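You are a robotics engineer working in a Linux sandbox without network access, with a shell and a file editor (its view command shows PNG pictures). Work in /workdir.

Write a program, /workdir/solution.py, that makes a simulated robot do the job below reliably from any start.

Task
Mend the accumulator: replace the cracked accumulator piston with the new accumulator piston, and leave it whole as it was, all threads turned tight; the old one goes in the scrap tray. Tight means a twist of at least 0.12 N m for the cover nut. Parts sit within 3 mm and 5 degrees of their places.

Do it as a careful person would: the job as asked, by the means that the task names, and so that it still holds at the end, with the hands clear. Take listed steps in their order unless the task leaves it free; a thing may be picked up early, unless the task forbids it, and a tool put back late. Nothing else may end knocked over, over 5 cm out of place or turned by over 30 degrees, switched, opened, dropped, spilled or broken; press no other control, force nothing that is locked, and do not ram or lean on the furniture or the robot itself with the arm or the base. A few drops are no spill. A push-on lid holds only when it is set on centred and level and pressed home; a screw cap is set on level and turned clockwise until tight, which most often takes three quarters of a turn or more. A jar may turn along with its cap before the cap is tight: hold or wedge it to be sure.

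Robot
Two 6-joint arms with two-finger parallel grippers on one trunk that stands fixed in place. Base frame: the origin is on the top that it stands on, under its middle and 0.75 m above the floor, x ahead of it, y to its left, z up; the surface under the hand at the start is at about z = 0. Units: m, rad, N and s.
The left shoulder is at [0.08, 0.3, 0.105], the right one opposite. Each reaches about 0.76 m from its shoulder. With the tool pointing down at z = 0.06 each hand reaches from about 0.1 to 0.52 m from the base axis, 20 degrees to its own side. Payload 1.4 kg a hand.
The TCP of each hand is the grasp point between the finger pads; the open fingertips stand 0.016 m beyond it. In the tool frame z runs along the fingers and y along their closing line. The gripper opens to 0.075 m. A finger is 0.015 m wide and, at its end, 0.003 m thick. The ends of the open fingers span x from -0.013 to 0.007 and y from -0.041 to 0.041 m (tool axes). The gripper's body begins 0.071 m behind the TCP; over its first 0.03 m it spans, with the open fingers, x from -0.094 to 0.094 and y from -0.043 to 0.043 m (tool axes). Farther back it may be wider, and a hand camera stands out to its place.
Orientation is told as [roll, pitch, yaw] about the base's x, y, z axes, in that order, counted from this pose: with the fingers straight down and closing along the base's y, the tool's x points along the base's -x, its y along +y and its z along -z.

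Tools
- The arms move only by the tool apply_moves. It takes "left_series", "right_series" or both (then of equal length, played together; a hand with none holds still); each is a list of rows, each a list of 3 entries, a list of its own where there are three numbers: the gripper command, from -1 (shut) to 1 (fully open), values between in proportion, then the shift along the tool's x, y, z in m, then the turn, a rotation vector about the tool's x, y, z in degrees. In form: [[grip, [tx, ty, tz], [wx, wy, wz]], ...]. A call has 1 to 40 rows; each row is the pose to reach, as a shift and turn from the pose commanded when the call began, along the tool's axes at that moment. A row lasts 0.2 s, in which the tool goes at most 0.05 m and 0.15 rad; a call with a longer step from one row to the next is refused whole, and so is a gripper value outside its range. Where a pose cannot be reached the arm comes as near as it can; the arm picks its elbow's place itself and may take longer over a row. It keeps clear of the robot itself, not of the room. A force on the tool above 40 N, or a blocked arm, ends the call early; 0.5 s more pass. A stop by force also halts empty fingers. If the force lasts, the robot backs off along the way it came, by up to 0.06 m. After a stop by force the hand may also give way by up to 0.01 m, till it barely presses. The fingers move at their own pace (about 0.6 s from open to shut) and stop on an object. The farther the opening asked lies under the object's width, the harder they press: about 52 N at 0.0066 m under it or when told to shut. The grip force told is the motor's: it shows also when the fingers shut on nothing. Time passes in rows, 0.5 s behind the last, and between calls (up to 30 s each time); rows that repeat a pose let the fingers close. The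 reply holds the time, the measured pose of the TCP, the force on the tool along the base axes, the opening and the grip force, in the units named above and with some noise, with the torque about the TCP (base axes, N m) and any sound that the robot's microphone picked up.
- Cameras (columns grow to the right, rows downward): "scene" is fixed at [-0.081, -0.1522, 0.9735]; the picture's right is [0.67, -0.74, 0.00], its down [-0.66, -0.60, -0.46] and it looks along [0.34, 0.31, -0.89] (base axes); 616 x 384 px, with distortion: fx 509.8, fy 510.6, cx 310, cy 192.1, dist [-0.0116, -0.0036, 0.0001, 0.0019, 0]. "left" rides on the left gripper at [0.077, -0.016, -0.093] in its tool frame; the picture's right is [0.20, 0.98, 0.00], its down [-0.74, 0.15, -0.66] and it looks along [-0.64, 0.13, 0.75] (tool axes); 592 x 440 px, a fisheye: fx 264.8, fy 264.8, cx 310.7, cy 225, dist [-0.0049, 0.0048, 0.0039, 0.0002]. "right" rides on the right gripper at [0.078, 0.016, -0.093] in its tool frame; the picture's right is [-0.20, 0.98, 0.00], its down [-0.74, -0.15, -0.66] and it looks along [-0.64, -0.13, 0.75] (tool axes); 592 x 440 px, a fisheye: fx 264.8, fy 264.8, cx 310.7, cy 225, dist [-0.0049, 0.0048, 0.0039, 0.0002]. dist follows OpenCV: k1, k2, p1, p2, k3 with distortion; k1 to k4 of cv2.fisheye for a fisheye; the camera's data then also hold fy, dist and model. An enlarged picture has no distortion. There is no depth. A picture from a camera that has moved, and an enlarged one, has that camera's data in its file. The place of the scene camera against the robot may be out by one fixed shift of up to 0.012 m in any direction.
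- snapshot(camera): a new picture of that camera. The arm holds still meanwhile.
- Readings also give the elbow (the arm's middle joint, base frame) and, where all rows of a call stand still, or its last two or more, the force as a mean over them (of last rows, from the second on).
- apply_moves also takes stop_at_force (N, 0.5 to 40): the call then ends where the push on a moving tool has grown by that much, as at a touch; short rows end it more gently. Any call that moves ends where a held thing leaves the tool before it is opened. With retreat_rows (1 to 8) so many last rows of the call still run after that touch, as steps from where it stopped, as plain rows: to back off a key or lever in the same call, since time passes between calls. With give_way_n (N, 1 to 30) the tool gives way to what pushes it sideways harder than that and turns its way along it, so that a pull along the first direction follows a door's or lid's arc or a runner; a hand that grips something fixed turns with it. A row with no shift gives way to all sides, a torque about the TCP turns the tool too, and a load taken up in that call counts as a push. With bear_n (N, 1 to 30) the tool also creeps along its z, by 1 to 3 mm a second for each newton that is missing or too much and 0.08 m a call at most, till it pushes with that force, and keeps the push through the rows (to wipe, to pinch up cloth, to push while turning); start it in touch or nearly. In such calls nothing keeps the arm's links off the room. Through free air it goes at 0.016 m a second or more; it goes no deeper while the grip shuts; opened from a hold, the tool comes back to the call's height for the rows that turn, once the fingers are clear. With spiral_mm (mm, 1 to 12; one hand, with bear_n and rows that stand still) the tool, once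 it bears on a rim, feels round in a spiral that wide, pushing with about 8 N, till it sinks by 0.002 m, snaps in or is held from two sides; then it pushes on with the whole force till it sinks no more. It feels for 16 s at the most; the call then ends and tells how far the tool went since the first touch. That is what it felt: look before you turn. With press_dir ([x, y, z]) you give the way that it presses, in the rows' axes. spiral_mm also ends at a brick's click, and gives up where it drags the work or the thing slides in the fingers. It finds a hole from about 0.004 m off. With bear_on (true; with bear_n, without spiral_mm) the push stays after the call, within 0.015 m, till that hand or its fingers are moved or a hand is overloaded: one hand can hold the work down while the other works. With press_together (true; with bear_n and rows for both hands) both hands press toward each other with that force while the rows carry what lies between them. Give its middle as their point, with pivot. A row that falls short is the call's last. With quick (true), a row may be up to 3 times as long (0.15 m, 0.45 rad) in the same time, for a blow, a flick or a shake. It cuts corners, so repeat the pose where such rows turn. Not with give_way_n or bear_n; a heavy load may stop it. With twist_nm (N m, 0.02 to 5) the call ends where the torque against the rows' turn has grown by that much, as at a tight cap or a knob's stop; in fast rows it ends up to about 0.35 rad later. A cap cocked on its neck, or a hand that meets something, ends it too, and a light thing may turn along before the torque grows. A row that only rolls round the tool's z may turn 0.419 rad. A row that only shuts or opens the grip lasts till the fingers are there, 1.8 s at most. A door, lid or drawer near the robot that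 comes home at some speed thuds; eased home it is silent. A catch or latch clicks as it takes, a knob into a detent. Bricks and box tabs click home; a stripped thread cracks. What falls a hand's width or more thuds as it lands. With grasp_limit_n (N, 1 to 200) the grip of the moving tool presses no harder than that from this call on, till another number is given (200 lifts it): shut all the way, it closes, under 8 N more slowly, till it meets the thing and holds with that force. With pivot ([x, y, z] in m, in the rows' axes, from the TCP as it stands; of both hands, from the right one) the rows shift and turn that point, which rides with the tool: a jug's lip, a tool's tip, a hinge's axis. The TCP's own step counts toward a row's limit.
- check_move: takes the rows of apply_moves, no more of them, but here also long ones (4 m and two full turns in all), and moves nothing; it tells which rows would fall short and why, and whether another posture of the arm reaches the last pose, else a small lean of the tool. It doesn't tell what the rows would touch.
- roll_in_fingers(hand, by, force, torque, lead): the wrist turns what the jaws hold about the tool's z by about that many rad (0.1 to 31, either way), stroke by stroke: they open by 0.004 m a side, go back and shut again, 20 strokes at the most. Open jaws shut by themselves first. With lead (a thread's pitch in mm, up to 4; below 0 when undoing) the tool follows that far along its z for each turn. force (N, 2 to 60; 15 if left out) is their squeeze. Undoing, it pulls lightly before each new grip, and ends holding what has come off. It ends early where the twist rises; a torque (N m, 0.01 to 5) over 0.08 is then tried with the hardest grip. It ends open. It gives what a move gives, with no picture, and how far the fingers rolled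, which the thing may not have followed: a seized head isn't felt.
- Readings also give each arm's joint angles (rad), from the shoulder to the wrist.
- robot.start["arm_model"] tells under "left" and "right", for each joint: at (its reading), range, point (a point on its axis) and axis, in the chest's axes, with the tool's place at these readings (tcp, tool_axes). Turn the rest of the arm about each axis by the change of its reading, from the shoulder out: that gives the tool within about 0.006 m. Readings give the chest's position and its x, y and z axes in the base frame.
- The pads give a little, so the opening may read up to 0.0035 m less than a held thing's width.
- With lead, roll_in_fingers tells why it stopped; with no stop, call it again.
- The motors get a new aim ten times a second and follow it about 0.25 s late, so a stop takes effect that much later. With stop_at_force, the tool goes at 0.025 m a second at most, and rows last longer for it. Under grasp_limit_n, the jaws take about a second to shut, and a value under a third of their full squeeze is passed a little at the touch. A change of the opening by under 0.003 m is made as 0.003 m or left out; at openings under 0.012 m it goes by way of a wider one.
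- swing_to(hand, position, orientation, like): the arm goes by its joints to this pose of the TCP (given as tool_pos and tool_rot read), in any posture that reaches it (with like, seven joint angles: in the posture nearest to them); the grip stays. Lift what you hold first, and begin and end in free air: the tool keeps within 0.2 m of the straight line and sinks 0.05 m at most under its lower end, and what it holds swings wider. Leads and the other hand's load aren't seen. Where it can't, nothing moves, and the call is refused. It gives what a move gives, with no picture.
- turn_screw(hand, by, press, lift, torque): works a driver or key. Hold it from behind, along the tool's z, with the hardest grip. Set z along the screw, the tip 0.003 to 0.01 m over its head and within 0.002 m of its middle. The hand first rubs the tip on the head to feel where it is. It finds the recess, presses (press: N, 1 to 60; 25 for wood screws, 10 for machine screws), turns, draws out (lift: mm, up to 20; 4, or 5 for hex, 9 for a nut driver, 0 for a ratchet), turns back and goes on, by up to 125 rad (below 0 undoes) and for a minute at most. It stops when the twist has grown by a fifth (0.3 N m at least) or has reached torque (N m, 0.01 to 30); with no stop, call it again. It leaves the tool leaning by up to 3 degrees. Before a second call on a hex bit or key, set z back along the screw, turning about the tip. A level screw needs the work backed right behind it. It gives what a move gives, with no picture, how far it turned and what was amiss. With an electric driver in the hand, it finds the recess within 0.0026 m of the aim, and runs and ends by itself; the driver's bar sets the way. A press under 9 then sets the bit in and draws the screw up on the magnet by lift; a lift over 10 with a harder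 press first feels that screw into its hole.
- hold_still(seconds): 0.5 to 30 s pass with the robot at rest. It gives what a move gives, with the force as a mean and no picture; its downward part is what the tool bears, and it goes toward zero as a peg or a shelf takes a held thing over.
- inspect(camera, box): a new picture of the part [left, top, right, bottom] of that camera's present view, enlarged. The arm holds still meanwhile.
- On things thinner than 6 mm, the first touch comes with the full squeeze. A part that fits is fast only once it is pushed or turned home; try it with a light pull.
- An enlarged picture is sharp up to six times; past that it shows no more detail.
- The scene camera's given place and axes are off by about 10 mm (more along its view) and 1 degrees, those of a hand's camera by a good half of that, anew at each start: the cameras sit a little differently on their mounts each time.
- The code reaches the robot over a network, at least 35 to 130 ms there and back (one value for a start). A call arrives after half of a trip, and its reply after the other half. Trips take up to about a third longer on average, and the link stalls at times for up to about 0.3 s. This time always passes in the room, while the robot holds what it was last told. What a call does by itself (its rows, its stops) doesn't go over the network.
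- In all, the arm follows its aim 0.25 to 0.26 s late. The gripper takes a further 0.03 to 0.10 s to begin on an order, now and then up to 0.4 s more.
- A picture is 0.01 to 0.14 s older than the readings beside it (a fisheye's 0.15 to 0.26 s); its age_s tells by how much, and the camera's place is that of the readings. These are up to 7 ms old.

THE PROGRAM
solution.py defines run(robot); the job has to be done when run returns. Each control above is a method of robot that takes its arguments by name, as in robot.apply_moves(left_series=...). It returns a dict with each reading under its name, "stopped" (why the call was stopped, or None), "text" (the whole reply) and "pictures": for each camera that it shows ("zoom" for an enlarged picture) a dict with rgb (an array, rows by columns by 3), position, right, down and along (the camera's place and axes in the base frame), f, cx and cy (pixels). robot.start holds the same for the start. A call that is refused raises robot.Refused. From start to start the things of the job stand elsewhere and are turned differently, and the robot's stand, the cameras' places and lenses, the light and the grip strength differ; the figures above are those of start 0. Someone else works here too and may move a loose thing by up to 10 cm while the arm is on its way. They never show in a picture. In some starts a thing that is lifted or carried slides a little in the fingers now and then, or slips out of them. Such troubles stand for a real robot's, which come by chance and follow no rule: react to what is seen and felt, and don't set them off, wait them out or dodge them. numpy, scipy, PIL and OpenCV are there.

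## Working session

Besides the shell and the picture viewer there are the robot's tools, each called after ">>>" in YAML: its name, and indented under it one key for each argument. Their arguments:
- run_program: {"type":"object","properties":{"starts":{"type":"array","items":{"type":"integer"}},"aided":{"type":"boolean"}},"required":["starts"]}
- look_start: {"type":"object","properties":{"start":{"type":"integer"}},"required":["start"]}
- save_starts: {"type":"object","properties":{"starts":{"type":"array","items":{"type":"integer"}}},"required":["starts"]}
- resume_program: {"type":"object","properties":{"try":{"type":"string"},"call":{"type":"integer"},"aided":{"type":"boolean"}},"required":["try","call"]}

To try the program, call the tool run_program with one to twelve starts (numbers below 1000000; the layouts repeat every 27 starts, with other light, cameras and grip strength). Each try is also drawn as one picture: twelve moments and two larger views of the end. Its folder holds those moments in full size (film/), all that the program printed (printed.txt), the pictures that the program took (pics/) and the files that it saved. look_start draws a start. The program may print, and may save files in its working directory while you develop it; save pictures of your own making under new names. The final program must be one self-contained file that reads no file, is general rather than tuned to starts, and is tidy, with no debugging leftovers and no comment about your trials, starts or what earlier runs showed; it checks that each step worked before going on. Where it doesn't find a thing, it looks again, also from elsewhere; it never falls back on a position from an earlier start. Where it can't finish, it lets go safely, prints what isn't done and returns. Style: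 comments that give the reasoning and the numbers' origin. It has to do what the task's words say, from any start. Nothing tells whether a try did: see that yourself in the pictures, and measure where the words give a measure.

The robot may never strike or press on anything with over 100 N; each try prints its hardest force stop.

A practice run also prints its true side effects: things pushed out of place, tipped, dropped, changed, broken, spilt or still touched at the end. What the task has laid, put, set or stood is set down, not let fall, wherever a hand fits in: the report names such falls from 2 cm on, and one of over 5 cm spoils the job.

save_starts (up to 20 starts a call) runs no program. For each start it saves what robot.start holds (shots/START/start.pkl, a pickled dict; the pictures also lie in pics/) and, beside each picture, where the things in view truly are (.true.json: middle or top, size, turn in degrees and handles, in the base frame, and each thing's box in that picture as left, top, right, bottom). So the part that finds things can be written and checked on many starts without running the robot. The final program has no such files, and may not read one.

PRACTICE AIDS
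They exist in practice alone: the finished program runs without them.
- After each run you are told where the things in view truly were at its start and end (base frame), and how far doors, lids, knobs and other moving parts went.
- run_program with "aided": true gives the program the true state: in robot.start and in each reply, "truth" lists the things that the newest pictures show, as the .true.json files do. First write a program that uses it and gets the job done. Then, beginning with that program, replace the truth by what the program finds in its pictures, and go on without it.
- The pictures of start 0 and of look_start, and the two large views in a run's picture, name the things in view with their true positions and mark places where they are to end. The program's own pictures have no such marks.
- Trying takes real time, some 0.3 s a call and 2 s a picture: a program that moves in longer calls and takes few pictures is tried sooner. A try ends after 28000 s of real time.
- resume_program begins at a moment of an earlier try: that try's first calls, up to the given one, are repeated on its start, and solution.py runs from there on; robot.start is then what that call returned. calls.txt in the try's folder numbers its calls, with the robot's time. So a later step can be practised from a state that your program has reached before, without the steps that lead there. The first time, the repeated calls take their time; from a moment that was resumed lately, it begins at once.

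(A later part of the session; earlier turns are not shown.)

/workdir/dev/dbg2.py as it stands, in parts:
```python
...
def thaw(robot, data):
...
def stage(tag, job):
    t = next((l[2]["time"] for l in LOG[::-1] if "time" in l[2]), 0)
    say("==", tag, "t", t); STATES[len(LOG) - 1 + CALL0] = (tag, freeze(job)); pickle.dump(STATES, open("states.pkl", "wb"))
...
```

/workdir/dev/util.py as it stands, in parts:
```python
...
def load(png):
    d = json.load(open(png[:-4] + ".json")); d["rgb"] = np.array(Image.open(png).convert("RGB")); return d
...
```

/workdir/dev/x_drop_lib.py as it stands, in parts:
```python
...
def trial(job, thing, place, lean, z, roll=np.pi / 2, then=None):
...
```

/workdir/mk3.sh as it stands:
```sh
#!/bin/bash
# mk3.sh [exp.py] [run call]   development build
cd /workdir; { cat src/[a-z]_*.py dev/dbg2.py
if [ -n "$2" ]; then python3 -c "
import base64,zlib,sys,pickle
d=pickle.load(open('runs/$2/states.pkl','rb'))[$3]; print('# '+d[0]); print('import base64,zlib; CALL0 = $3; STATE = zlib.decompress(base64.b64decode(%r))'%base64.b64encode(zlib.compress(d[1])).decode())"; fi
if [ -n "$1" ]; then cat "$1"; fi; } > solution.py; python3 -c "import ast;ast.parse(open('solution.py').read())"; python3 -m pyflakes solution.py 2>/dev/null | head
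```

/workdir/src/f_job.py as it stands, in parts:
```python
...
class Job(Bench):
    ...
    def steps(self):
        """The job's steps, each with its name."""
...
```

```bash
cd /workdir; sed -n 1,330p src/f_job.py
```

```text
# ---------------------------------------------------------------- the job

PITCH = 0.00125         # of the studs' thread
TWIST = 0.25            # N m: twice what is asked, since the reading is good to only about 0.1 N m
WRIST = 6.2             # N m per rad that the wrist's roll lags its aim (measured against a tight nut)
LEANS = np.linspace(0, 0.6, 6)      # at 0.6 rad the gripper's body is still 1.5 cm above the fingertips
ROLLS = np.array([0, 1, -1, 2, -2, 3, -3]) * np.pi / 6


class Job(Bench):
    """The steps of the repair. One arm does them; the other helps with what is out of its reach."""

    # ---- getting about

    def go(self, *goals, **options):
        """A move through free air that has to arrive, load and all."""
        arrived = self.hand.move(*goals, **options)
        self.check_load()
        if not arrived and self.hand.reply["stopped"]:
            self.knocks += 1            # a new look may explain one or two, but the arm must not go on ramming
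            raise (Amiss if self.knocks < 3 else Stuck)("the arm met something on its way")
        if not arrived:
            raise Beyond("a place is out of reach")

    def check_load(self):
        if self.load and self.hand.width < self.load.width[0] - 0.002:
            self.load.pose, self.load = self.hand.pose @ self.held, None
            raise Amiss("it slipped from the fingers")
        if self.load and "left the tool" in (self.hand.reply["stopped"] or ""):
            raise Amiss("it came loose in the fingers")

    def height(self):
        """The TCP's height for travel."""
        if self.load and not self.load.upright:
            return TRAVEL + PAD + self.load.shape.radius
        return TRAVEL + (max(self.held[2, 3], TIP) if self.load else TIP)

    def route(self, goal):
        """Up, over and down, drawn in as far as the leaflets demand.

        Nearer than 0.2 m to its foot the arm has no room to roll the hand.
        """
        chain, z, ways = self.hand.chain, self.height(), []
        top = [np.r_[u[:2], max(z, u[2]), u[3:]] for u in map(chain.polar, (self.hand.pose, goal))]
        for most in (np.inf, 0.28, 0.24, 0.2):
            swing = [np.r_[u[0], np.clip(u[1], 0.2, most), u[2:]] for u in top if not 0.2 <= u[1] <= most]
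            ways.append([chain.cartesian(u) for u in top[:1] + swing + top[1:]] + [goal])
        return max(ways, key=lambda way: min(round(self.leeway(self.hand.poses(*way)), 3), 0.025))

    def reaches(self, goal, *further):
        """Whether the hand can travel to goal, and on from there."""
        way = self.route(goal) + list(further)
        return self.leeway(self.hand.poses(*way)) > 0 and self.hand.can(*way)

    def travel(self, goal):
        way = self.route(goal)
        if self.hand.adrift:
            self.go(way[0], pace=0.015)
            self.hand.settle()
        note("leeway", 0, flat(0, len(way) / 1000, self.leeway(self.hand.poses(*way))))  #D
        self.go(*way, exact=True)

    def reach(self, goal, tolerance):
        """After an exact move: makes up for what the readings say is missing. Height matters less."""
        for _ in range(3):
            if np.linalg.norm((goal - self.hand.pose)[:3, 3] * [1, 1, 0.6]) > tolerance:
                self.go(goal, pace=0.012, exact=True)

    def park(self, hand):
        """Lifts an arm, draws it in to 0.2 m from its foot, and turns it away from the middle."""
        u, away = hand.chain.polar(hand.pose), 0.5 * np.sign(hand.chain.base[1])
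        ways = [[hand.chain.cartesian(np.r_[b, r, max(z, u[2]), 0, 0, roll])
                 for b, r, roll in ((u[0], u[1], u[5]), (u[0], 0.2, 0), (away, 0.2, 0))] for z in (0.2, 0.3)]
        hand.move(*max(ways, key=lambda way: min(self.leeway(hand.poses(*way)), 0.01)))

    def vantage(self, p, z=0.135):
        """A pose over p, or as near as the leaflets and the arm's reach allow; the camera looks ahead."""
        chain, z = self.hand.chain, max(z, self.height())
        spans = [*np.arange(min(chain.span(p), 0.44), 0.21, -0.02), 0.21]
        poses = [chain.cartesian(np.r_[chain.bearing(p), span, z, 0, 0, 0]) for span in spans]
        return next((T for T in poses if self.leeway([T]) > 0.03), poses[-1])

    def look_at(self, p, radius):
        """Goes to where the camera sees p, and takes a picture; None if the hand cannot get there."""
        if not self.reaches(self.vantage(p)):
            return None
        self.travel(self.vantage(p))
        return self.hand.look(np.r_[p[:2], 0], radius)

    def fan(self, first):
        """Points across the bench in front of the arm, 0.15 m apart, those near first ahead."""
        chain = self.hand.chain
        points = [chain.cartesian(np.r_[b * np.sign(chain.base[1]), r, 0, 0, 0, 0])[:3, 3]
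                  for r in (0.23, 0.38) for b in np.arange(-1.3, 1.1, 0.15 / r)]
        return sorted((p for p in points if abs(p[1]) < SIDE), key=lambda p: np.linalg.norm(p[:2] - first[:2]))

    def look_round(self):
        """Swings the drawn-in arm across the bench, and yields at each halt the point that its camera faces.

        That high and that near its foot the hand passes whatever stands there.
        """
        chain = self.hand.chain
        for bearing in np.linspace(0.5, -1.3, 6) * np.sign(chain.base[1]):
            lookout = chain.cartesian(np.r_[bearing, 0.2, 0.2, 0, 0, 0])
            if self.reaches(lookout):
                self.travel(lookout)
                yield chain.cartesian(np.r_[bearing, 0.3, 0, 0, 0, 0])[:3, 3]

    def use(self, hand):
        """Puts that arm to work. At first it measures its camera's place and its joints' offsets, and looks about."""
        if hand is not self.hand:
            self.park(self.hand)
            self.hand = hand
        if hand.ready:
            return
        if not any(hand.calibrate() for _ in self.look_round()):
            raise Beyond("the camera does not make out the fingers")
        hand.grip(self.cover.opening)
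        sights = []
        for p in self.look_round():
            seen, rating = self.discover(p)
            if rating > 0.55:           # it rates 0.65 to 0.9, the leaflet's prints of it under 0.4
                sights.append((hand.q, inv(hand.pose) @ seen))
                self.anchor(sights)
        if not sights:
            raise Beyond("the accumulator is not to be seen")
        best = {thing: SEEN for thing in (self.tray, self.new) if thing.pose is None}
        for p in self.look_round():
            view = hand.look(p, 0.3)
            for thing in [thing for thing in best if best[thing] < SURE]:
                seen, rating = self.match(self.dress(view, thing), thing, flat(*p), 0.22, 0)
                if rating > best[thing]:
                    thing.pose, best[thing] = seen, rating
            self.chart(view)
        self.find_leaflets()
        hand.ready = True

    def behold(self):
        self.travel(self.vantage(self.base[:3, 3], 0.125))
        return self.sight()

    # ---- finding things

    def survey(self):
        """Finds what there is, picks the arm for the accumulator, and plans where each part is laid down."""
        for hand in self.hands:
            self.park(hand)
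        try:
            self.use(self.hands[0])
        except Beyond:
            self.use(self.hands[1])
        # The left arm has the free side of the bench, so it takes the job unless it is clearly farther.
        self.main = min(self.hands, key=lambda hand: hand.chain.span(self.base[:3, 3]) - 0.02 * (hand.side == "left"))
        self.use(self.main)
        self.behold()
        self.scout(self.nuts + [self.cover, self.spring], 0.035)

    def scout(self, things, margin, *helpers):
        """Gives parts places to be laid on; where the chart shows no room, it is drawn anew."""
        hands = [self.hand, *helpers]
        if not self.plan(things, margin, hands):
            for p in self.look_round():
                self.chart(self.hand.look(p, 0.3))
            if not self.plan(things, margin, hands):
                raise Stuck("there is no room to lay a part down")

    def find(self, thing):
        """Looks for a thing round where it last was, on the accumulator and in the tray, then all over the bench."""
        last, looks = self.base[:3, 3], []
        if thing.pose is not None:
            last = thing.centre
            perches = [(self.base, (0.005, SEAT, DECK, STUD_TOP)), (self.tray.pose, (TRAY_FLOOR,))]
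            looks = [(last, (0.02, 0.12), (0,))] + [
                (T[:3, 3], (0.06,), levels) for T, levels in perches
                if thing is not self.tray and T is not None and apart(T, thing.pose) < 0.15]
        for p, spans, levels in looks + [(p, (0.12,), (0,)) for p in self.fan(last)]:
            view = self.look_at(p, 0.12 + 0.5 * thing.shape.radius)
            if view and any(self.seek(view, thing, p, span, levels) for span in spans):
                return
        raise Beyond(f"the {thing.name} is not to be found")

    # ---- taking things

    def approach(self, thing, leans):
        """The most natural heading and lean (the first is best) that leave the hand room at a loose part.

        The fingers lean about their closing line, so that they still lie flat against the part.
        """
        bearing, options = self.hand.chain.bearing(thing.centre), []
        for yaw, lean in product({round(thing.square(bearing + roll), 6) for roll in ROLLS}, leans):
            T = thing.grasp(yaw, lean)
            room = self.clearance(T, self.hand.opening, thing)
            if room > 0.002 and self.hand.holds(raised(T, 0.012)):
                cost = abs(yaw - bearing) + 6 * abs(abs(lean) - leans[0]) + 200 * max(0.012 - room, 0)
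                options.append((cost + 10 * thing.head_first(T), yaw, lean))
        for _, yaw, lean in sorted(options):
            if self.reaches(thing.grasp(yaw, lean)):
                say("   approach %.0f lean %.2f" % (np.degrees(yaw - bearing), lean))  #D
                return yaw, lean
        raise Beyond(f"the hand cannot get at the {thing.name}")

    def shut(self, thing):
        """Closes on a part; False, with the fingers open again, if the width is not the part's."""
        hand = self.hand
        hand.grip(thing.width[0])       # shut all the way at once, a finger would strike a fixed part with 40 N
        hand.grip(0)
        say("   shut", thing.name, hand.width, hand.reply[hand.side + "_grip_force"])  #D
        if not thing.width[0] <= hand.width <= thing.width[1]:
            hand.grip(thing.opening)
            return False
        # The pads bring its axis into the plane midway between them.
        seen, plane = inv(hand.pose) @ thing.pose, np.array([1, 0, 1])
        squared = turn(*np.cross(seen[:3, 2], unit(seen[:3, 2] * plane))) @ seen[:3, :3]
        self.load, self.gripped = thing, frame(squared, seen[:3, 3] * plane)
        self.held = self.gripped
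        return True

    def lift(self):
        """Draws the load straight up, slowly while it may still be in its guide."""
        start, thing = self.hand.pose, self.load
        self.hand.move(raised(start, 0.03), pace=0.006, swing=0.1)
        self.check_load()
        # The arm may sag by 1 cm under its new load; a part that is held back lets the readings rise by 4 mm.
        if self.hand.pose[2, 3] < start[2, 3] + 0.01:
            self.hand.move(start, pace=0.006, swing=0.1)
            self.let_go()
            raise Amiss("it does not come away")
        thing.fitted = False

    def take_out(self, thing, lean):
        """Takes a part from its seat in the accumulator."""
        hand, thing.pose = self.hand, self.base @ thing.seat
        hand.grip(thing.opening)
        grasps = (thing.grasp(hand.chain.bearing(thing.centre) + roll, lean) for roll in ROLLS)
        goal = next((T for T in grasps if self.reaches(T)), None)
        if goal is None:
            raise Beyond(f"the hand cannot get at the {thing.name}")
        self.travel(raised(goal, 0.03))
        self.reach(raised(goal, 0.03), 0.003)
        if self.at_seat(self.sight(), thing):
            self.reach(raised(goal, 0.003), 0.001)
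            self.sight()
            self.reach(goal, 0.0008)
            if self.shut(thing):
                return self.lift()
        raise Amiss("it was not met in its seat")

    def take(self, thing, leans):
        """Comes down on a loose part and lifts it. It may be moved meanwhile, so each look must agree with the last."""
        self.hand.grip(thing.opening + 0.008)
        yaw, lean = self.approach(thing, leans)
        self.travel(raised(thing.grasp(yaw, lean), 0.035))
        for rise, allowed in ((0.035, 0.015), (0.008, 0.005)):
            self.reach(raised(thing.grasp(yaw, lean), rise), 0.002)
            if not self.spot(thing, allowed):
                return False
            yaw = thing.square(yaw)
        self.reach(thing.grasp(yaw, lean), 0.0008)
        if self.shut(thing):
            self.lift()
        return self.load is thing

    def turn_up(self, thing):
        """Turns a fallen part by 1.2 rad, from where it tips onto its foot, or from its head onto its side.

        The fingers take it leaning one way and let go leaning the other. The wrist does that only
        across the arm, and the gripper needs room; else the part is first carried to where it can.
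        """
        self.scout([thing], 0.1)
        place = self.places.pop(thing)[:3, 3]
        if self.take(thing, (LEANS[-1], -LEANS[-1], 0)):
            grip = self.hand.pose
            lean = np.arcsin(grip[:3, 2] @ turn(0, 0, heading(grip))[:, 0]) * (1 if thing.head_first(grip) else -1)
            goals = [stance(place, self.hand.chain.bearing(place) + roll, lean) @ flat(0, 0, -PAD) for roll in ROLLS]
            goals = [raised(T, max(-put(T @ self.held, thing.shape.points)[:, 2].min(), 0.0075)) for T in goals[::-1]]
            goals = (T for T in goals if self.hand.holds(T, 0.1) and self.clearance(T, thing.opening) > 0.005)
            goal = next((T for T in goals if self.reaches(T)), None)
            if goal is None:
                raise Stuck(f"there is no room to stand the {thing.name} up")
            self.travel(raised(goal, 0.03))
            self.lower(goal)

    def pick_up(self, thing, least):
        """Takes a part from wherever it lies, upright and with the fingers leaning by least or more."""
        for _ in range(9):
            self.find(thing)
            if not thing.upright:
                self.turn_up(thing)
            elif self.take(thing, LEANS[LEANS >= least]):
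                return
        raise Stuck(f"the {thing.name} cannot be picked up")

    # ---- putting things down

    def carrying(self, place, yaw):
        """The pose in which the hand faces yaw and has its load upright at a place."""
        level = flat(*place[:3, 3]) @ inv(self.held)
        return flat(*place[:3, 3], yaw - heading(level)) @ inv(self.held)

    def hold_over(self, place, yaws=None):
        """A pose that holds the load at a place, with room for the hand; yaws are its headings, the best first."""
        if yaws is None:
            yaws = self.hand.chain.bearing(place[:3, 3]) + ROLLS
        poses = [self.carrying(place, yaw) for yaw in yaws]
        costs = [0.25 * k + 200 * max(0.012 - self.clearance(T, self.load.opening, self.tray), 0)
                 + 2 * (not self.hand.holds(T)) for k, T in enumerate(poses)]
        for k in np.argsort(costs):
            if self.hand.holds(poses[k], 0.15) and self.reaches(poses[k]):
                return poses[k]
        raise Beyond(f"there is no way to bring the {self.load.name} to its place")

    def press(self, goal, beyond=0.005):
        """Lowers the load to just beyond goal, and tells how far above that aim it came to rest.

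        The arm gives about 2 N per mm, so this is a light touch that needs no force reading.
        """
        aim = raised(goal, -beyond)
        self.hand.move(aim, pace=0.004, swing=0.1)
        self.check_load()
        return self.hand.pose[2, 3] - aim[2, 3]

    def let_go(self):
        """Eases the push, opens, and rises clear of the part."""
        hand, thing = self.hand, self.load
        hand.move(hand.pose)
        thing.pose, self.load, opening = hand.pose @ self.held, None, thing.opening
        hand.grip(opening)
        self.go(raised(hand.pose, 0.03), pace=0.01)
```

```bash
cd /workdir; sed -n 330,620p src/f_job.py
```

```text
        self.go(raised(hand.pose, 0.03), pace=0.01)

    def lower(self, goal, most=0.025):
        """Feels for the surface that the load meets at that pose or up to most below it, and lets go there."""
        self.reach(raised(goal, 0.014), 0.0015)
        for depth in np.arange(-0.001, most, 0.005):
            short = self.press(goal, depth)
            say("   set down", depth, "short %.1f" % (short * 1000), self.hand.reply[self.hand.side + "_contact_force"])  #D
            if short > 0.003:
                break
        self.let_go()

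    def set_down(self, place):
        """Stands the load on the table or in the tray; True if it is then seen there."""
        goal, thing = self.hold_over(place), self.load
        self.travel(raised(goal, 0.03))
        self.measure(self.hand.look(put(self.hand.pose @ self.held, thing.shape.middle), thing.shape.radius + 0.03))
        self.lower(self.carrying(place, heading(goal)))
        thing.level = place[2, 3]
        thing.pose = flat(*thing.pose[:2, 3], thing.level, yaw_of(thing.pose))
        return self.spot(thing, 0.015)

    def lay(self, thing, *helpers):
        """Lays a part on its planned place, if that is still free, or on one that the helpers reach too."""
        for _ in range(4):
            if helpers or thing not in self.places:
                self.scout([thing], 0.035, *helpers)
            place = self.places.pop(thing)
            view = self.look_at(place[:3, 3], 0.13)
            if view:
                self.chart(view)
            margin = self.margins(thing, {})[np.linalg.norm(self.cells - place[:3, 3], axis=2).argmin()]
            say("   place margin %.3f" % margin)  #D
            if margin > -0.003:         # the chart is good to about one cell, and its edges are blurred outward
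                if not self.set_down(place):
                    self.find(thing)
                return
        raise Stuck(f"there is no room for the {thing.name}")

    def scrap(self, thing):
        """Stands a part in the middle of the tray."""
        for _ in range(4):
            self.find(self.tray)
            self.travel(raised(self.hold_over(raised(self.tray.pose, TRAY_FLOOR)), 0.06))
            if self.spot(self.tray, 0.015):
                break
        else:
            raise Stuck("the scrap tray does not stay put")
        seen = self.set_down(flat(*self.tray.pose[:2, 3], TRAY_FLOOR)) and self.spot(self.tray, 0.015)
        if not seen or apart(thing.pose, self.tray.pose) > 0.025:
            raise Amiss("it is not seen in the tray")

    def insert(self, thing, mouth, yaws=None):
        """Brings the load over its seat by sight, and lowers it past the mouth (a height) till it sits.

        Depth along the line of sight is the least sure, so after a miss it tries to both sides of that first.
        """
        hand, seat = self.hand, self.base @ thing.seat
        rest = FREE if thing in self.nuts else seat[2, 3]

        def thirds():
            """The headings at which the cover's holes meet the studs, first the one that puts it back as it was."""
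            return [heading(seat @ flat(0, 0, 0, k * THIRD) @ inv(self.held)) for k in range(3)]

        def goal(z, shift=(0, 0)):
            facing = min(thirds(), key=lambda a: abs(wrap(a - yaw))) if thing is self.cover else yaw
            return self.carrying(flat(*seat[:2, 3], z, yaw) @ flat(*shift), facing)

        yaw = heading(self.hold_over(flat(*seat[:2, 3], mouth + 0.005), thirds() if thing is self.cover else yaws))
        self.travel(goal(TRAVEL))
        self.sight()
        for shift in np.array([(0, 0), (0, 0), (1, 0), (-1, 0), (0, 1), (0, -1), (2, 0), (-2, 0)]) * 0.0012:
            for _ in range(3):
                self.reach(goal(mouth + 0.004, shift), 0.0005)
                self.sight()
                off = (hand.pose - goal(mouth + 0.004, shift))[:3, 3]
                say("   off", (off * 1000).round(1))  #D
                if np.linalg.norm(off[:2]) < 0.0006:
                    break
            self.press(goal(mouth, shift))
            foot = (hand.pose @ self.held)[2, 3]
            say("   entered to %.1f" % ((mouth - foot) * 1000), hand.reply[hand.side + "_contact_force"])  #D
            if foot < mouth - 0.0025:
                self.press(goal(rest), 0.003)
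                self.sight()
                foot = (hand.pose @ self.held)[2, 3]
                say("   above its seat %.1f" % ((foot - rest) * 1000), hand.reply[hand.side + "_contact_force"])  #D
                if foot < rest + 0.0025:
                    return
            hand.move(raised(hand.pose, mouth + 0.008 - foot), pace=0.006, swing=0.1)
        raise Amiss("it does not go into its place")

    def fit_part(self, thing, mouth):
        self.insert(thing, mouth)
        self.let_go()
        thing.pose = self.base @ thing.seat
        thing.fitted = self.at_seat(self.sight(), thing)
        if not thing.fitted:
            raise Amiss("it does not sit in its place")

    # ---- the nuts

    def window(self, nut, flats):
        """The two ends (yaws) of the longest stroke that the arm has at a stud, best with the pads on flats."""
        p = put(self.base, nut.seat[:3, 3]) + (0, 0, nut.grip)
        bearing = self.hand.chain.bearing(p)
        # The wrist rolls 2.06 rad either way. Strokes are whole sixths of a turn, which keeps the flats in line.
        strokes = [(low, span) for span in (np.pi, THIRD, np.pi / 3) for low in np.arange(-1.9, 1.9 - span, 0.1)]
        for low, span in sorted(strokes, key=lambda s: 4 * abs(wrap(bearing + s[0] - flats, np.pi / 3))
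                                + 0.5 * abs(s[0] + s[1] / 2) - 3 * s[1]):
            if self.reaches(stance(p, bearing + low), stance(p, bearing + low + span)):
                say("   window", np.degrees([low, span, wrap(bearing + low - flats, np.pi / 3)]).round())  #D
                return bearing + low, bearing + low + span
        raise Stuck("the hand has no room to turn a nut")

    def come_down_on(self, nut, yaw):
        """From just over a nut: sees how high it stands, and shuts on it. Gives the place of that grip."""
        hand, stud = self.hand, put(self.base, nut.seat[:3, 3])
        for _ in range(3):
            if self.at_seat(self.sight(), nut):
                p = np.r_[stud[:2], nut.pose[2, 3] + nut.grip]
                self.reach(stance(p + (0, 0, 0.013), yaw), 0.002)
                for p in (p, p + (0, 0, 0.002)):
                    self.load = None
                    hand.grip(nut.opening)
                    hand.move(stance(p, yaw), pace=0.008)
                    say("   down", ((hand.pose[:3, 3] - p) * 1000).round(1))  #D
                    # The pads may snap off the flange, which reads over 17 mm: that grip is taken anew, higher.
                    if hand.pose[2, 3] > p[2] + 0.003 or not self.shut(nut) or hand.width < 0.0168:
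                        break
                if self.load:
                    return p
            self.go(stance(stud + (0, 0, nut.grip + 0.025), yaw), pace=0.01, exact=True)
        raise Amiss("it was not met on its stud")

    def roll_back(self, nut, p, start, end):
        """Opens, and goes back for the next stroke high enough for the fingers to pass the cover's boss."""
        self.load = None
        self.hand.grip(nut.opening)
        if self.hand.adrift:
            self.travel(stance(p + (0, 0, 0.013), start))
        else:
            self.go(stance(p + (0, 0, 0.013), end), stance(p + (0, 0, 0.013), start), swing=0.33, exact=True)

    def unscrew(self, nut):
        """Undoes a nut stroke by stroke, and ends holding it above its stud."""
        hand = self.hand
        hand.grip(nut.opening)
        low, high = self.window(nut, yaw_of(nut.pose))
        self.travel(stance(nut.pose[:3, 3] + (0, 0, nut.grip + 0.025), low))
        rise = PITCH * (high - low) / (2 * np.pi)
        for _ in range(int(1.5 * (FREE - DECK) / rise)):
            p = self.come_down_on(nut, low)
            hand.move(stance(p + (0, 0, rise), high), swing=0.3)
            if nut.pose[2, 3] + rise > FREE - 0.002:
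                # A pull of 8 mm is some 15 N: a nut still on the thread lets the readings rise by 1 mm.
                start = hand.pose
                hand.move(raised(start, 0.008))
                say("   pull %.1f" % ((hand.pose - start)[2, 3] * 1000))  #D
                if hand.pose[2, 3] > start[2, 3] + 0.003:
                    return self.lift()
                hand.move(start)
            self.roll_back(nut, p, low, high)
        raise Stuck("a nut does not come off")

    def tight(self):
        """After a stop on torque: whether the nut stands a steady twist well over the 0.12 N m asked."""
        hand = self.hand
        for _ in range(4):
            # The wrist's own friction makes up as much as 0.12 N m of the reading.
            twist = hand.reply[hand.side + "_moment"][2]
            say("   twist", twist)  #D
            if twist > 0.32:
                hand.twist(-twist / WRIST)
                return True
            hand.twist(np.clip((0.4 - twist) / WRIST, 0.02, 0.09))
        return False

    def screw_on(self, nut):
        """Sets the nut in the fingers on its stud and turns it down tight."""
        hand = self.hand
        low, high = self.window(nut, hand.chain.bearing(put(self.base, nut.seat[:3, 3])) + np.pi / 2)
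        self.insert(nut, STUD_TOP, [high])
        nut.fitted, nut.pose = True, hand.pose @ self.held
        drop = PITCH * (high - low) / (2 * np.pi)
        p = np.r_[put(self.base, nut.seat[:3, 3])[:2], hand.pose[2, 3] - 0.001]
        for _ in range(int(1.6 * (FREE - DECK) / drop)):
            # A fast stroke would run 0.35 rad past the stop, so the last ones are slow.
            close = nut.pose[2, 3] - drop < DECK + 0.0013
            ended = not hand.move(stance(p - (0, 0, drop), low), swing=0.13 if close else 0.3, twist_nm=TWIST)
            done = ended and nut.pose[2, 3] - drop < DECK + 0.002 and self.tight()
            self.roll_back(nut, p, high, low)
            if done:
                self.at_seat(self.sight(), nut)
                return
            p = self.come_down_on(nut, high)
        self.roll_back(nut, p, high, high)
        raise Amiss("it does not turn tight")

    # ---- the whole

    def fetch(self, thing):
        """Takes a part from wherever it is; the cracked piston with as much lean as the arm needs at the tray."""
        least = 0
        if thing is self.old and self.tray.pose is not None:
            p = self.tray.centre + (0, 0, thing.grip + 0.012)
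            least = next((a for a in LEANS if self.hand.holds(stance(p, self.hand.chain.bearing(p), a))), 0)
        if not thing.fitted:
            self.pick_up(thing, least)
        elif thing in self.nuts:
            self.unscrew(thing)
        else:
            self.take_out(thing, least)

    def recover(self, thing):
        """After a part has got away: notes whether it has stayed in its seat, or fallen back into it."""
        self.hand.grip(thing.opening)
        thing.fitted = False
        if self.hand is self.main and thing.pose is not None and apart(thing.pose, self.base @ thing.seat) < 0.03:
            thing.fitted = self.at_seat(self.behold(), thing)

    def shift(self, thing, put_away):
        """Takes a part and puts it away. It begins anew if the part gets lost, and with the other arm if it must."""
        hand = self.main
        for _ in range(7):
            try:
                if self.load:
                    stage("relay " + thing.name, self)  #D
                    self.lay(thing, *[hand] * (hand is not self.hand))
                self.use(hand)
                stage("take " + thing.name, self)  #D
                self.fetch(thing)
                stage("put " + thing.name, self)  #D
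                # Fitting takes the main arm and an upright grip, for a nut an exact one. Else it is gripped anew.
                lean = np.arccos(min(1, -self.held[2, 2]))
                if thing is self.old or (hand is self.main and lean < (0.08 if thing in self.nuts else 0.3)):
                    return put_away(thing)
                hand = self.main
            except Beyond as what:
                print(f"For the {self.hand.side} arm, {what}.")
                hand = next(other for other in self.hands if other is not self.hand)
            except Amiss as what:
                print(f"Beginning anew with the {thing.name}: {what}.")
                stage("lost " + thing.name, self)  #D
                if not self.load:
                    self.recover(thing)
        raise Stuck(f"the {thing.name} did not get there in seven goes")

    def steps(self):
        """The job's steps, each with its name."""
        def step_for(name, thing, put_away):
            return name, lambda: self.shift(thing, put_away)

        return [("finding the accumulator", self.survey),
                *(step_for(f"undoing cover nut {k}", nut, self.lay) for k, nut in enumerate(self.nuts, 1)),
                step_for("taking off the cover", self.cover, self.lay),
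                step_for("taking out the spring", self.spring, self.lay),
                step_for("scrapping the cracked piston", self.old, self.scrap),
                step_for("fitting the new piston", self.new, lambda part: self.fit_part(part, SEAT)),
                step_for("fitting the spring", self.spring, lambda part: self.fit_part(part, PISTON_Z + 0.044)),
                step_for("fitting the cover", self.cover, lambda part: self.fit_part(part, STUD_TOP)),
                *(step_for(f"tightening cover nut {k}", nut, self.screw_on) for k, nut in enumerate(self.nuts, 1))]

    def wind_up(self):
        """Sets down what is still in the fingers, at the worst on whatever is below, and draws the arm back."""
        for put_away in (self.lay, lambda _: self.lower(self.hand.pose, TRAVEL + 0.03)):
            if self.load and not self.load.fitted:
                with suppress(Exception):
                    put_away(self.load)
        with suppress(Exception):
            if self.load:
                self.let_go()
            self.park(self.hand)


def run(robot):
    job = Job(robot)
    steps = job.steps()
    for k, (name, action) in enumerate(steps):
        try:
            action()
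        except Exception as trouble:        # whatever it is, the hand still has to let go safely
            say(traceback.format_exc())  #D
            print(f"Stopped while {name}: {trouble}. Not done:", "; ".join(name for name, _ in steps[k:]))
            break
    else:
        print("The accumulator is mended and the cracked piston is in the scrap tray.")
    job.wind_up()
    stage("end", job)  #D
```

```bash
cd /workdir; ls runs/053_start124; tail -80 runs/053_start124/trace.txt | cut -c1-170; cat runs/053_start124/printed.txt | tail -20
```

```text
calls.txt
film
film.png
log.pkl
pics
printed.txt
solution.py
states.pkl
trace.txt
452 == take cracked piston t 742.8
455       leeway 0.00/0.00 0.0 3.0 101.6 0.0 0.0 0.0
457          true accumulator cover [296, 398, 15] -35.0 0
457          true cover nut [198, -32, 6] -38.0 0
457          true cover nut [270, -17, 6] -28.0 0
457          true cover nut [370, 79, 6] -6.0 0
457          true cracked accumulator piston [366, 198, 23] -65.0 129
457          true narrow spring [296, 50, 15] -102.0 0
457          true new accumulator piston [194, 72, 22] -153.0 0
457          true scrap tray [373, 225, 14] -68.0 0
457       spot cracked piston 20 0.06/0.90 342.5 211.1 0.3 -0.3 0.3 20.6
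457       spot cracked piston 20 0.09/0.89 357.1 207.4 33.7 159.0 6.3 -76.7
457       spot cracked piston 20 0.19/0.91 363.5 221.3 29.7 111.2 34.4 -104.9
457       spot cracked piston 120 0.24/0.51 251.9 213.2 -0.5 -0.2 0.2 20.6
457       spot cracked piston 120 0.21/0.80 251.5 207.0 33.4 -53.4 120.0 25.8
457       spot cracked piston 120 0.42/1.00 270.9 254.0 26.4 70.0 71.1 -67.8
458       leeway 0.00/1.00 0.0 3.0 101.5 0.0 0.0 0.0
460       spot cracked piston 60 0.16/0.23 216.8 169.9 5.5 -0.9 -1.7 20.6
460       spot cracked piston 60 0.11/1.00 183.8 219.8 53.3 1.5 -1.3 25.0
460       spot cracked piston 60 0.15/0.84 238.9 125.2 61.2 -2.5 -1.6 20.6
460       spot cracked piston 60 0.27/0.72 234.7 124.7 67.8 2.0 6.1 20.5
460       spot cracked piston 60 0.24/0.64 212.7 203.8 37.7 -131.5 64.4 57.7
460       spot cracked piston 60 0.19/1.00 212.3 196.6 84.4 133.9 56.3 -64.1
460       spot cracked piston 60 0.22/0.62 277.8 107.9 93.8 -122.2 76.4 56.5
460       spot cracked piston 60 0.21/0.61 276.9 113.6 102.9 -133.9 53.6 70.5
460       spot cracked piston 60 0.28/0.69 221.8 171.8 31.4 110.4 31.2 -108.7
460       spot cracked piston 60 0.18/1.00 206.7 205.4 82.5 89.2 52.3 -90.9
460       spot cracked piston 60 0.28/0.57 274.3 137.6 86.7 102.9 34.3 -108.5
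460       spot cracked piston 60 0.30/0.49 269.1 144.5 100.4 102.2 37.2 -105.3
461       leeway 0.00/0.49 0.0 3.0 98.1 0.0 0.0 0.0
463       spot cracked piston 60 0.47/1.00 381.0 207.0 2.3 0.3 -0.0 20.6
463       spot cracked piston 60 0.71/1.00 375.6 217.3 36.1 123.6 70.5 -57.5
463       spot cracked piston 60 0.47/1.00 390.4 228.9 30.2 103.2 33.5 -109.3
463 plan 0.034 [[135.0, 0.0]]
465    approach 79 lean 0.60
465       leeway 0.00/1.00 0.0 3.0 74.8 0.0 0.0 0.0
467       spot cracked piston 15 0.54/1.00 375.8 219.2 35.9 128.5 64.4 -58.7
469       spot cracked piston 5 0.61/1.00 376.3 218.7 37.0 128.6 64.6 -58.0
472    shut cracked piston 0.0534 49.0
476       leeway 0.00/1.00 0.0 3.0 73.1 0.0 0.0 0.0
479    set down -0.001 short 5.2 [2.1, 0.0, 4.0]
483       leeway 0.00/1.00 0.0 3.0 208.6 0.0 0.0 0.0
485          true cracked accumulator piston [153, -9, 22] -59.0 0
485       spot cracked piston 20 0.21/1.00 138.1 -11.0 -0.1 0.2 -0.4 168.1
485       spot cracked piston 20 0.49/1.00 156.9 4.7 32.0 146.8 39.4 -66.5
485       spot cracked piston 20 0.27/1.00 120.4 -1.4 27.0 -32.0 87.4 31.0
485 plan 0.034 [[135.0, 0.0]]
488    approach 107 lean 0.60
488       leeway 0.00/1.00 0.0 3.0 272.7 0.0 0.0 0.0
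491       spot cracked piston 15 0.60/1.00 148.3 -15.1 31.3 -60.1 121.7 25.7
492       leeway 0.00/1.00 0.0 3.0 272.3 0.0 0.0 0.0
494       spot cracked piston 20 0.72/1.00 157.2 -5.8 2.2 -0.3 0.4 52.0
494       spot cracked piston 20 0.66/1.00 147.6 3.3 29.6 43.4 126.6 -21.9
494       spot cracked piston 20 0.38/1.00 147.0 13.8 27.9 52.4 81.1 -50.4
496    approach -0 lean 0.00
496       leeway 0.00/1.00 0.0 3.0 258.9 0.0 0.0 0.0
498       spot cracked piston 15 0.87/1.00 156.8 -6.4 3.3 -0.3 0.9 52.0
500       spot cracked piston 5 0.83/0.97 156.3 -6.1 3.2 -0.2 0.9 52.0
503    shut cracked piston 0.0146 50.8
504 == put cracked piston t 866.4
505       leeway 0.00/0.97 0.0 3.0 100.2 0.0 0.0 0.0
507          true cracked accumulator piston [366, 222, 119] 0.0 1
507       spot scrap tray 20 0.79/0.76 371.7 229.8 1.2 0.2 -0.1 -67.6
508       leeway 0.00/0.76 0.0 3.0 77.0 0.0 0.0 0.0
510          true cracked accumulator piston [372, 225, 87] 1.0 1
510       spot scrap tray 15 0.85/0.85 372.8 230.0 1.4 0.1 -0.1 -67.5
511       leeway 0.00/0.85 0.0 3.0 60.5 0.0 0.0 0.0
513          true cracked accumulator piston [373, 225, 57] 1.0 1
513       held cracked piston 0.66/0.73 -0.5 -0.1 40.3 1.0 -0.1 -124.2
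515    set down -0.001 short -0.0 [-0.2, 1.0, 4.0]
516    set down 0.004 short 4.7 [4.4, -1.4, 7.1]
520          true cracked accumulator piston [373, 225, 26] 1.0 0
520       spot cracked piston 15 0.83/1.00 371.0 231.1 5.8 0.2 0.2 111.7
521       spot scrap tray 15 0.87/0.88 372.0 231.1 2.3 -0.2 -0.0 -67.3
521 == end t 887.6
scrapped
```

```bash
cd /workdir; cat dev/x_drop_lib.py; echo ------; cat dev/x_drop5.py; echo ------; cat dev/x_drop1.py; echo -----; cat dev/x_drop2.py; echo ----; cat dev/dbg2.py; echo ----; cat dev/audit.py; echo; cat dev/x_cont.py
```

```text
def drop(job, thing, place, lean, z, roll=np.pi / 2):
    hand = job.hand
    for r in (roll, -roll, 0):
        T = stance((*place[:2], z), hand.chain.bearing(np.array(place)) + r, lean)
        if hand.holds(T) and job.reaches(T): break
    else:
        say("NO DROP"); return
    job.travel(T)
    say("DROP", thing.name, mm(hand.pose @ job.held))
    hand.grip(0.075); hand.grip(0)
    job.check_load()
def trial(job, thing, place, lean, z, roll=np.pi / 2, then=None):
    once = [True]
    def put_away(t):
        if once: once.pop(); drop(job, t, place, lean, z, roll)
        (then or job.lay)(t)
    n = len(LOG)
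    try:
        job.shift(thing, put_away); print("trial", thing.name, place, lean, "OK", len(LOG) - n); say("TRIAL OK")
    except (Stuck, Amiss) as e:
        print("trial", thing.name, place, lean, "FAILED", e, len(LOG) - n); say("TRIAL FAILED", e)
        if job.load: job.lay(job.load)
------
def drop(job, thing, place, lean, z, roll=np.pi / 2):
    hand = job.hand
    for r in (roll, -roll, 0):
        T = stance((*place[:2], z), hand.chain.bearing(np.array(place)) + r, lean)
        if hand.holds(T) and job.reaches(T): break
    else:
        say("NO DROP"); return
    job.travel(T)
    say("DROP", thing.name, mm(hand.pose @ job.held))
    hand.grip(0.075); hand.grip(0)
    job.check_load()
def trial(job, thing, place, lean, z, roll=np.pi / 2, then=None):
    once = [True]
    def put_away(t):
        if once: once.pop(); drop(job, t, place, lean, z, roll)
        (then or job.lay)(t)
    n = len(LOG)
    try:
        job.shift(thing, put_away); print("trial", thing.name, place, lean, "OK", len(LOG) - n); say("TRIAL OK")
    except (Stuck, Amiss) as e:
        print("trial", thing.name, place, lean, "FAILED", e, len(LOG) - n); say("TRIAL FAILED", e)
        if job.load: job.lay(job.load)
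def over(job, thing, dz, dx, dy, then=None):
    """Takes the part from its seat, lets it go so far above, and recovers; then puts it back."""
    once = [True]
    def put_away(t):
        if once:
            once.pop(); hand = job.hand
            job.travel(job.carrying(flat(0, 0, 0.07) @ job.base @ t.seat, heading(hand.pose))); job.sight()
            T = job.carrying(flat(dx, dy, dz) @ job.base @ t.seat, heading(hand.pose))
            hand.move(raised(hand.pose, max(0, T[2, 3] - hand.pose[2, 3])), T, pace=0.01, exact=True); job.reach(T, 0.001)
            say("DROP", t.name, dz, dx, dy); hand.grip(t.opening + 0.01); hand.grip(0.0001 + (0.02 if t.shape is not NUT else 0)); hand.width = 0; job.check_load()
        then(t)
    n = len(LOG)
    try:
        job.shift(thing, put_away); print("trial", thing.name, dz, dx, dy, "OK", len(LOG) - n); say("TRIAL OK"); return True
    except (Stuck, Amiss) as e:
        print("trial", thing.name, dz, dx, dy, "FAILED", e, len(LOG) - n); say("TRIAL FAILED", e); return False
def main(robot):
    job = thaw(robot, STATE)
    job.things[5], job.things[6] = job.old, job.new; old = job.old; job.old = None
    back = lambda mouth: lambda part: job.fit_part(part, mouth)
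    for a in [(0.028, 0, 0), (0.04, 0.002, 0.002), (0.065, -0.001, 0.002), (0.065, 0.0, 0.006), (0.065, -0.012, 0.01), (0.065, 0.02, -0.01)]:
        if not over(job, old, *a, back(SEAT)): break
    stage("end", job)
------
def drop(job, thing, place, lean, z, roll=np.pi / 2):
    hand = job.hand
    for r in (roll, -roll, 0):
        T = stance((*place[:2], z), hand.chain.bearing(np.array(place)) + r, lean)
        if hand.holds(T) and job.reaches(T): break
    else:
        say("NO DROP"); return
    job.travel(T)
    say("DROP", thing.name, mm(hand.pose @ job.held))
    hand.grip(0.075); hand.grip(0)
    job.check_load()
def trial(job, thing, place, lean, z, roll=np.pi / 2, then=None):
    once = [True]
    def put_away(t):
        if once: once.pop(); drop(job, t, place, lean, z, roll)
        (then or job.lay)(t)
    n = len(LOG)
    try:
        job.shift(thing, put_away); print("trial", thing.name, place, lean, "OK", len(LOG) - n); say("TRIAL OK")
    except (Stuck, Amiss) as e:
        print("trial", thing.name, place, lean, "FAILED", e, len(LOG) - n); say("TRIAL FAILED", e)
        if job.load: job.lay(job.load)
def main(robot):
    job = thaw(robot, STATE)
    for k, (lean, z) in enumerate([(-0.8, 0.12), (0.8, 0.12), (-0.7, 0.13), (0.7, 0.13), (-0.85, 0.11), (0.85, 0.11), (-0.6, 0.12), (0.8, 0.14)]):
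        trial(job, job.nuts[1], (0.29, 0.32, 0), lean, z)
    stage("end", job)
-----
def drop(job, thing, place, lean, z, roll=np.pi / 2):
    hand = job.hand
    for r in (roll, -roll, 0):
        T = stance((*place[:2], z), hand.chain.bearing(np.array(place)) + r, lean)
        if hand.holds(T) and job.reaches(T): break
    else:
        say("NO DROP"); return
    job.travel(T)
    say("DROP", thing.name, mm(hand.pose @ job.held))
    hand.grip(0.075); hand.grip(0)
    job.check_load()
def trial(job, thing, place, lean, z, roll=np.pi / 2, then=None):
    once = [True]
    def put_away(t):
        if once: once.pop(); drop(job, t, place, lean, z, roll)
        (then or job.lay)(t)
    n = len(LOG)
    try:
        job.shift(thing, put_away); print("trial", thing.name, place, lean, "OK", len(LOG) - n); say("TRIAL OK")
    except (Stuck, Amiss) as e:
        print("trial", thing.name, place, lean, "FAILED", e, len(LOG) - n); say("TRIAL FAILED", e)
        if job.load: job.lay(job.load)
def main(robot):
    job = thaw(robot, STATE)
    b, t = job.base[:3, 3], job.tray.pose[:3, 3]
    trial(job, job.nuts[1], b + (0.012, 0.02, 0), 0, 0.118, 0)
    trial(job, job.cover, (0.27, 0.38, 0), 0, 0.125, 0)
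    trial(job, job.spring, (0.27, 0.22, 0), 0, 0.126, 0)
    trial(job, job.spring, (0.27, 0.22, 0), 0.6, 0.126)
    trial(job, job.spring, b + (0.0, 0.04, 0), 0, 0.126, 0)
    trial(job, job.nuts[1], b + (0.0, 0.045, 0), 0, 0.118, 0)
    trial(job, job.old, t + (0.03, 0.11, 0) * np.array([1, -1, 1]), 0, 0.14, 0, job.scrap)
    trial(job, job.new, (0.2, 0.2, 0), 0, 0.14, 0, lambda part: job.fit_part(part, SEAT))
    stage("end", job)
----

# ---- development aids
import pickle, traceback, time as _time
np.set_printoptions(precision=4, suppress=True, linewidth=160)
LOG, TRACE, CALL0, SHOWN = [], open("trace.txt", "w"), 0, 0
def mm(T): return " ".join("%.1f" % x for x in np.r_[T[:3, 3] * 1000, np.degrees(gap(T)[3:])])
def say(*a): print(len(LOG) - 1 + CALL0, *a, file=TRACE, flush=True)
def note(tag, rating, T):
    say("     ", tag, "%.2f/%.2f" % (rating, SHOWN), mm(T)); LOG[-1][2].setdefault("notes", []).append((tag, rating, T))
def freeze(job):
    def enc(o):
        if isinstance(o, Shape): return ("#shape", [k for k in ("NUT", "COVER", "SPRING", "PISTON", "TRAY") if globals()[k] is o][0])
        if callable(o): return ("#shape", o.__name__)
        if isinstance(o, Thing): return ("#thing", job.things.index(o))
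        if isinstance(o, Hand): return ("#hand", o.side)
        if isinstance(o, dict): return ("#dict", [(enc(k), enc(v)) for k, v in o.items()])
        if isinstance(o, list): return [enc(x) for x in o]
        return o
    hands = {h.side: {k: ({a: b for a, b in v.items() if a != "pictures"} if k == "reply" else {**v, "rgb": np.zeros(v["rgb"].shape[:2] + (0,))} if k == "lens" else v.__dict__ if k == "chain" else v) for k, v in h.__dict__.items() if k != "robot"} for h in job.hands}
    return pickle.dumps((enc({k: v for k, v in job.__dict__.items() if k not in ("cells", "robot")}), [enc(t.__dict__) for t in job.things], hands))
def thaw(robot, data):
    state, things, hands = pickle.loads(data); H = {}
    for side, d in hands.items():
        h = H[side] = Hand.__new__(Hand); h.__dict__.update(d); h.robot = robot; h.chain = Chain.__new__(Chain); h.chain.__dict__.update(d["chain"])
    keep = globals()["Hand"]; globals()["Hand"] = lambda r, s: H[s]; job = Job(robot); globals()["Hand"] = keep; T = list(job.things)
    def dec(o):
        if isinstance(o, tuple) and o and isinstance(o[0], str) and o[0][0] == "#":
            return globals()[o[1]] if o[0] == "#shape" else T[o[1]] if o[0] == "#thing" else H[o[1]] if o[0] == "#hand" else {dec(k): dec(v) for k, v in o[1]}
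        if isinstance(o, list): return [dec(x) for x in o]
        return o
    for t, d in zip(T, things):
        d = dec(d); t.__dict__.update({k: v for k, v in d.items() if k in ("pose", "fitted", "level")})
    job.__dict__.update(dec(state))
    return job
STATES = {}
def stage(tag, job):
    t = next((l[2]["time"] for l in LOG[::-1] if "time" in l[2]), 0)
    say("==", tag, "t", t); STATES[len(LOG) - 1 + CALL0] = (tag, freeze(job)); pickle.dump(STATES, open("states.pkl", "wb"))
class Rec:
    def __init__(s, r):
        s._r = r; s.start = r.start; s.Refused = r.Refused; LOG.append(("start", {}, s._strip(r.start))); s.last = {}
    def _strip(s, d):
        return {k: ({c: {a: b for a, b in p.items() if a != "rgb"} for c, p in v.items()} if k == "pictures" else v) for k, v in d.items()}
    def __getattr__(s, n):
        def f(**kw):
            try:
                r = getattr(s._r, n)(**kw)
            except s.Refused as e:
                LOG.append((n, kw, {"refused": str(e)})); say("   !! refused", n, e); raise
            LOG.append((n, kw, s._strip(r)))
            for l in r["text"].split("\n"):
                if n != "check_move" and any(k in l for k in ("out of reach", "stopped", "sound", "heard")) or (n == "swing_to" and ":" not in l[:22]): say("   !!", l[:170])
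            ts = [t for t in r.get("truth") or [] if "centre" in t and any(k in t["name"] for k in ("accumulator", "nut", "narrow", "tray"))]
            new = {(t["name"], tuple(t["centre"]), t["yaw"], t["tilt"]) for t in ts}
            if n == "inspect":
                for k in sorted(new - set(s.last)): say("         true", k[0], (np.array(k[1]) * 1000).round().astype(int).tolist(), k[2], k[3]); s.last[k] = 1
            return r
        return f
_look = Hand.look
def _look2(self, at, radius):
    v = _look(self, at, radius); LOG[-1][2].update(cast=v.cast, view=v.pose, hand=self.pose, width=self.width); return v
Hand.look = _look2
_fingers = make_fingers
def make_fingers(w):
    s = _fingers(w); s.w = w; return s
def shape_name(s): return getattr(s, "w", None) if hasattr(s, "w") else [k for k in ("NUT", "COVER", "SPRING", "PISTON", "TRAY", "STEM", "BOSS", "OPEN_BODY", "CLOSED_BODY", "LEAFLET", "PLATE") if globals()[k] is s][0]
_search = search
def search(view, shape, poses, shifts, pitch, sigma, tint=None, alone=True, tries=3):
    T, r = _search(view, shape, poses, shifts, pitch, sigma, tint, alone, tries)
    pts = put(T, view.outline(shape, T)[0]); global SHOWN; SHOWN = view.shows(pts).mean() if len(pts) else 0
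    LOG[-1][2].setdefault("searches", []).append(dict(pose=view.pose, blockers=[(shape_name(s), B) for s, B in view.blockers], shape=shape_name(shape), poses=poses, shifts=shifts.astype(np.float32) if len(shifts) < 40000 else None, pitch=pitch, sigma=sigma, tint=tint and tint.__name__, alone=alone, tries=tries, T=T, rating=r, shown=SHOWN))
    return T, r
_run = run
def run(robot):
    try:
        main(Rec(robot))
    except Exception:
        print(traceback.format_exc()[-900:]); say(traceback.format_exc())
    finally:
        pickle.dump(LOG, open("log.pkl", "wb")); TRACE.close()
def main(robot): _run(robot)
----
import sys,re,pickle,glob,numpy as np
for run in sys.argv[1:]:
    L=[l.split() for l in open(run+'/trace.txt') if len(l.split())>1 and l.split()[0].isdigit()]
    def rs(l,k): a,b=l[k].split('/'); return float(a),float(b)
    sights=[rs(l,2) for l in L if l[1]=='sight']; sm=[0.25+(r-0.25)/max(s,0.35) for r,s in sights]
    seats=[(l[2]+l[3][:3], [x for x in l if '/' in x][0]) for l in L if l[1]=='seat']; sr=sorted((float(r.split('/')[0]),n) for n,r in seats)
    spots=sorted((float([x for x in l if '/' in x][0].split('/')[0]), l[2]+l[3][:3], l[0]) for l in L if l[1]=='spot' and l[[k for k,x in enumerate(l) if '/' in x][0]-1] in('15','5'))
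    ent=[float(l[3]) for l in L if l[1]=='entered']; above=[float(l[4]) for l in L if l[1]=='above']
    lee=min(float(l[5]) for l in L if l[1]=='leeway'); marg=min(float(l[3]) for l in L if l[1]=='place')
    tw=[l[2] for k,l in enumerate(L) if l[1]=='twist' and L[k+1][1]!='twist']
    pulls=[float(l[2]) for l in L if l[1]=='pull']
    odd=[' '.join(l[:7]) for l in L if l[1]=='!!' and 'torque' not in l]
    log=pickle.load(open(run+'/log.pkl','rb')); F=max((np.linalg.norm(r[s+'_contact_force']),k) for k,(n,kw,r) in enumerate(log) for s in('left','right') if s+'_contact_force' in r)
    wide=sum(1 for l in L if l[1]=='spot' and '120' in l[2:6])
    print(run[5:],'sight min %.2f n<.55 %d'%(min(sm),sum(x<0.55 for x in sm)),'seat',sr[:2],'spot',spots[:2],'wide',wide)
    print('    entered',ent,'above %.1f..%.1f'%(min(above),max(above)),'leeway %.0f margin %.0f'%(lee,marg*1000),'twist',tw,'pull no<=%.1f yes>=%.1f'%(max([p for p in pulls if p<=3]+[0]),min(p for p in pulls if p>3)),'F %.0f@%d'%F,odd, [' '.join(l[2:4]) for l in L if l[1]=='==' and l[2] in('lost','relay')])


def main(robot):
    job = thaw(robot, STATE)
    job.knocks = 0
    job.shift(job.old, job.scrap); print("scrapped")
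    stage("end", job)
```

```bash
cd /workdir; python3 - <<'E'
import pickle
d=pickle.load(open('runs/037_start38/states.pkl','rb'))
print({k:v[0] for k,v in d.items()})
E
grep -n "true" runs/037_start38/trace.txt | awk '$1>=380 || 1' | sed -n 1,0p
awk '$1>=455 && $1<=470' runs/037_start38/trace.txt | cut -c1-120 | head -30
cat dev/x_drop_lib.py > dev/x_drop6.py; cat >> dev/x_drop6.py <<'E'
def main(robot):
    job = thaw(robot, STATE)
    job.knocks = 0
    for lean, z in [(0.8, 0.15), (-0.8, 0.15), (0.85, 0.13)]:
        trial(job, job.new, (0.29, 0.32, 0), lean, z)
    trial(job, job.spring, (0.29, 0.32, 0), 0.6, 0.126)
    trial(job, job.nuts[1], (0.29, 0.32, 0), 0.8, 0.12)
    for name, action in job.steps()[7:10]:
        action()
    stage("end", job)
E
./mk3.sh dev/x_drop6.py 037_start38 465
```

```text
{56: 'take cover nut', 155: 'put cover nut', 168: 'take cover nut', 269: 'put cover nut', 282: 'take cover nut', 374: 'put cover nut', 388: 'take cover', 398: 'put cover', 411: 'take spring', 423: 'put spring', 438: 'take cracked piston', 449: 'put cracked piston', 465: 'take new piston', 479: 'put new piston', 501: 'take spring', 514: 'put spring', 534: 'take cover', 547: 'put cover', 565: 'take cover nut', 580: 'put cover nut', 685: 'take cover nut', 709: 'put cover nut', 811: 'take cover nut', 827: 'put cover nut', 929: 'end'}
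2:7          true accumulator cover [248, 80, 67] -90.0 0
455          true cracked accumulator piston [179, -70, 82] -110.0 1
455       spot scrap tray 15 0.84/0.81 169.5 -71.6 -1.8 -0.0 -0.2 64.0
456       leeway 0.00/0.81 0.0 3.0 193.1 0.0 0.0 0.0
458          true cracked accumulator piston [181, -74, 52] -110.0 0
458       held cracked piston 0.68/0.73 -0.2 0.0 42.1 0.1 0.1 -53.6
460    set down -0.001 short 3.3 [0.1, -0.6, 2.0]
464          true cracked accumulator piston [183, -74, 26] -110.0 0
464       spot cracked piston 15 0.90/1.00 172.1 -71.8 8.2 -0.2 0.2 -20.4
465       spot scrap tray 15 0.90/0.91 167.9 -70.0 0.4 -0.4 -0.2 64.0
465 == take new piston t 804.5
467       leeway 0.00/0.91 0.0 3.0 195.4 0.0 0.0 0.0
469       spot new piston 20 0.91/1.00 98.5 100.5 -0.4 -0.2 0.2 -0.0
470    approach -0 lean 0.00
470       leeway 0.00/1.00 0.0 3.0 231.9 0.0 0.0 0.0
```

```bash
cd /workdir; grep " true " runs/037_start38/trace.txt | awk '$1<=470' | awk '{n=$3" "$4" "$5; last[n]=$0} END{for(k in last) print last[k]}' | sort -k3 | cut -c1-120 | tail -40
```

```text
7          true accumulator cover [248, 80, 67] -90.0 0
404          true accumulator cover [298, 413, 46] -12.0 1
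411          true accumulator cover [299, 412, 15] -12.0 0
359          true cover nut [208, 34, 71] -83.0 0
368          true cover nut [209, 34, 71] 96.0 0
275          true cover nut [255, 285, 35] 25.0 2
282          true cover nut [256, 284, 6] 25.0 0
272          true cover nut [281, 280, 122] 24.0 2
149          true cover nut [288, 80, 72] -91.0 0
377          true cover nut [322, -46, 121] -145.0 7
388          true cover nut [326, -45, 6] -144.0 0
380          true cover nut [327, -45, 35] -144.0 1
161          true cover nut [425, 399, 37] 45.0 1
168          true cover nut [426, 399, 6] 45.0 0
464          true cracked accumulator piston [183, -74, 26] -110.0 0
416          true narrow spring [235, 80, 61] -90.0 0
426          true narrow spring [278, 218, 123] -58.0 0
429          true narrow spring [279, 217, 47] -58.0 1
438          true narrow spring [280, 217, 15] -58.0 0
7          true new accumulator piston [108, 100, 22] -155.0 0
7          true scrap tray [179, -69, 14] 64.0 0
```

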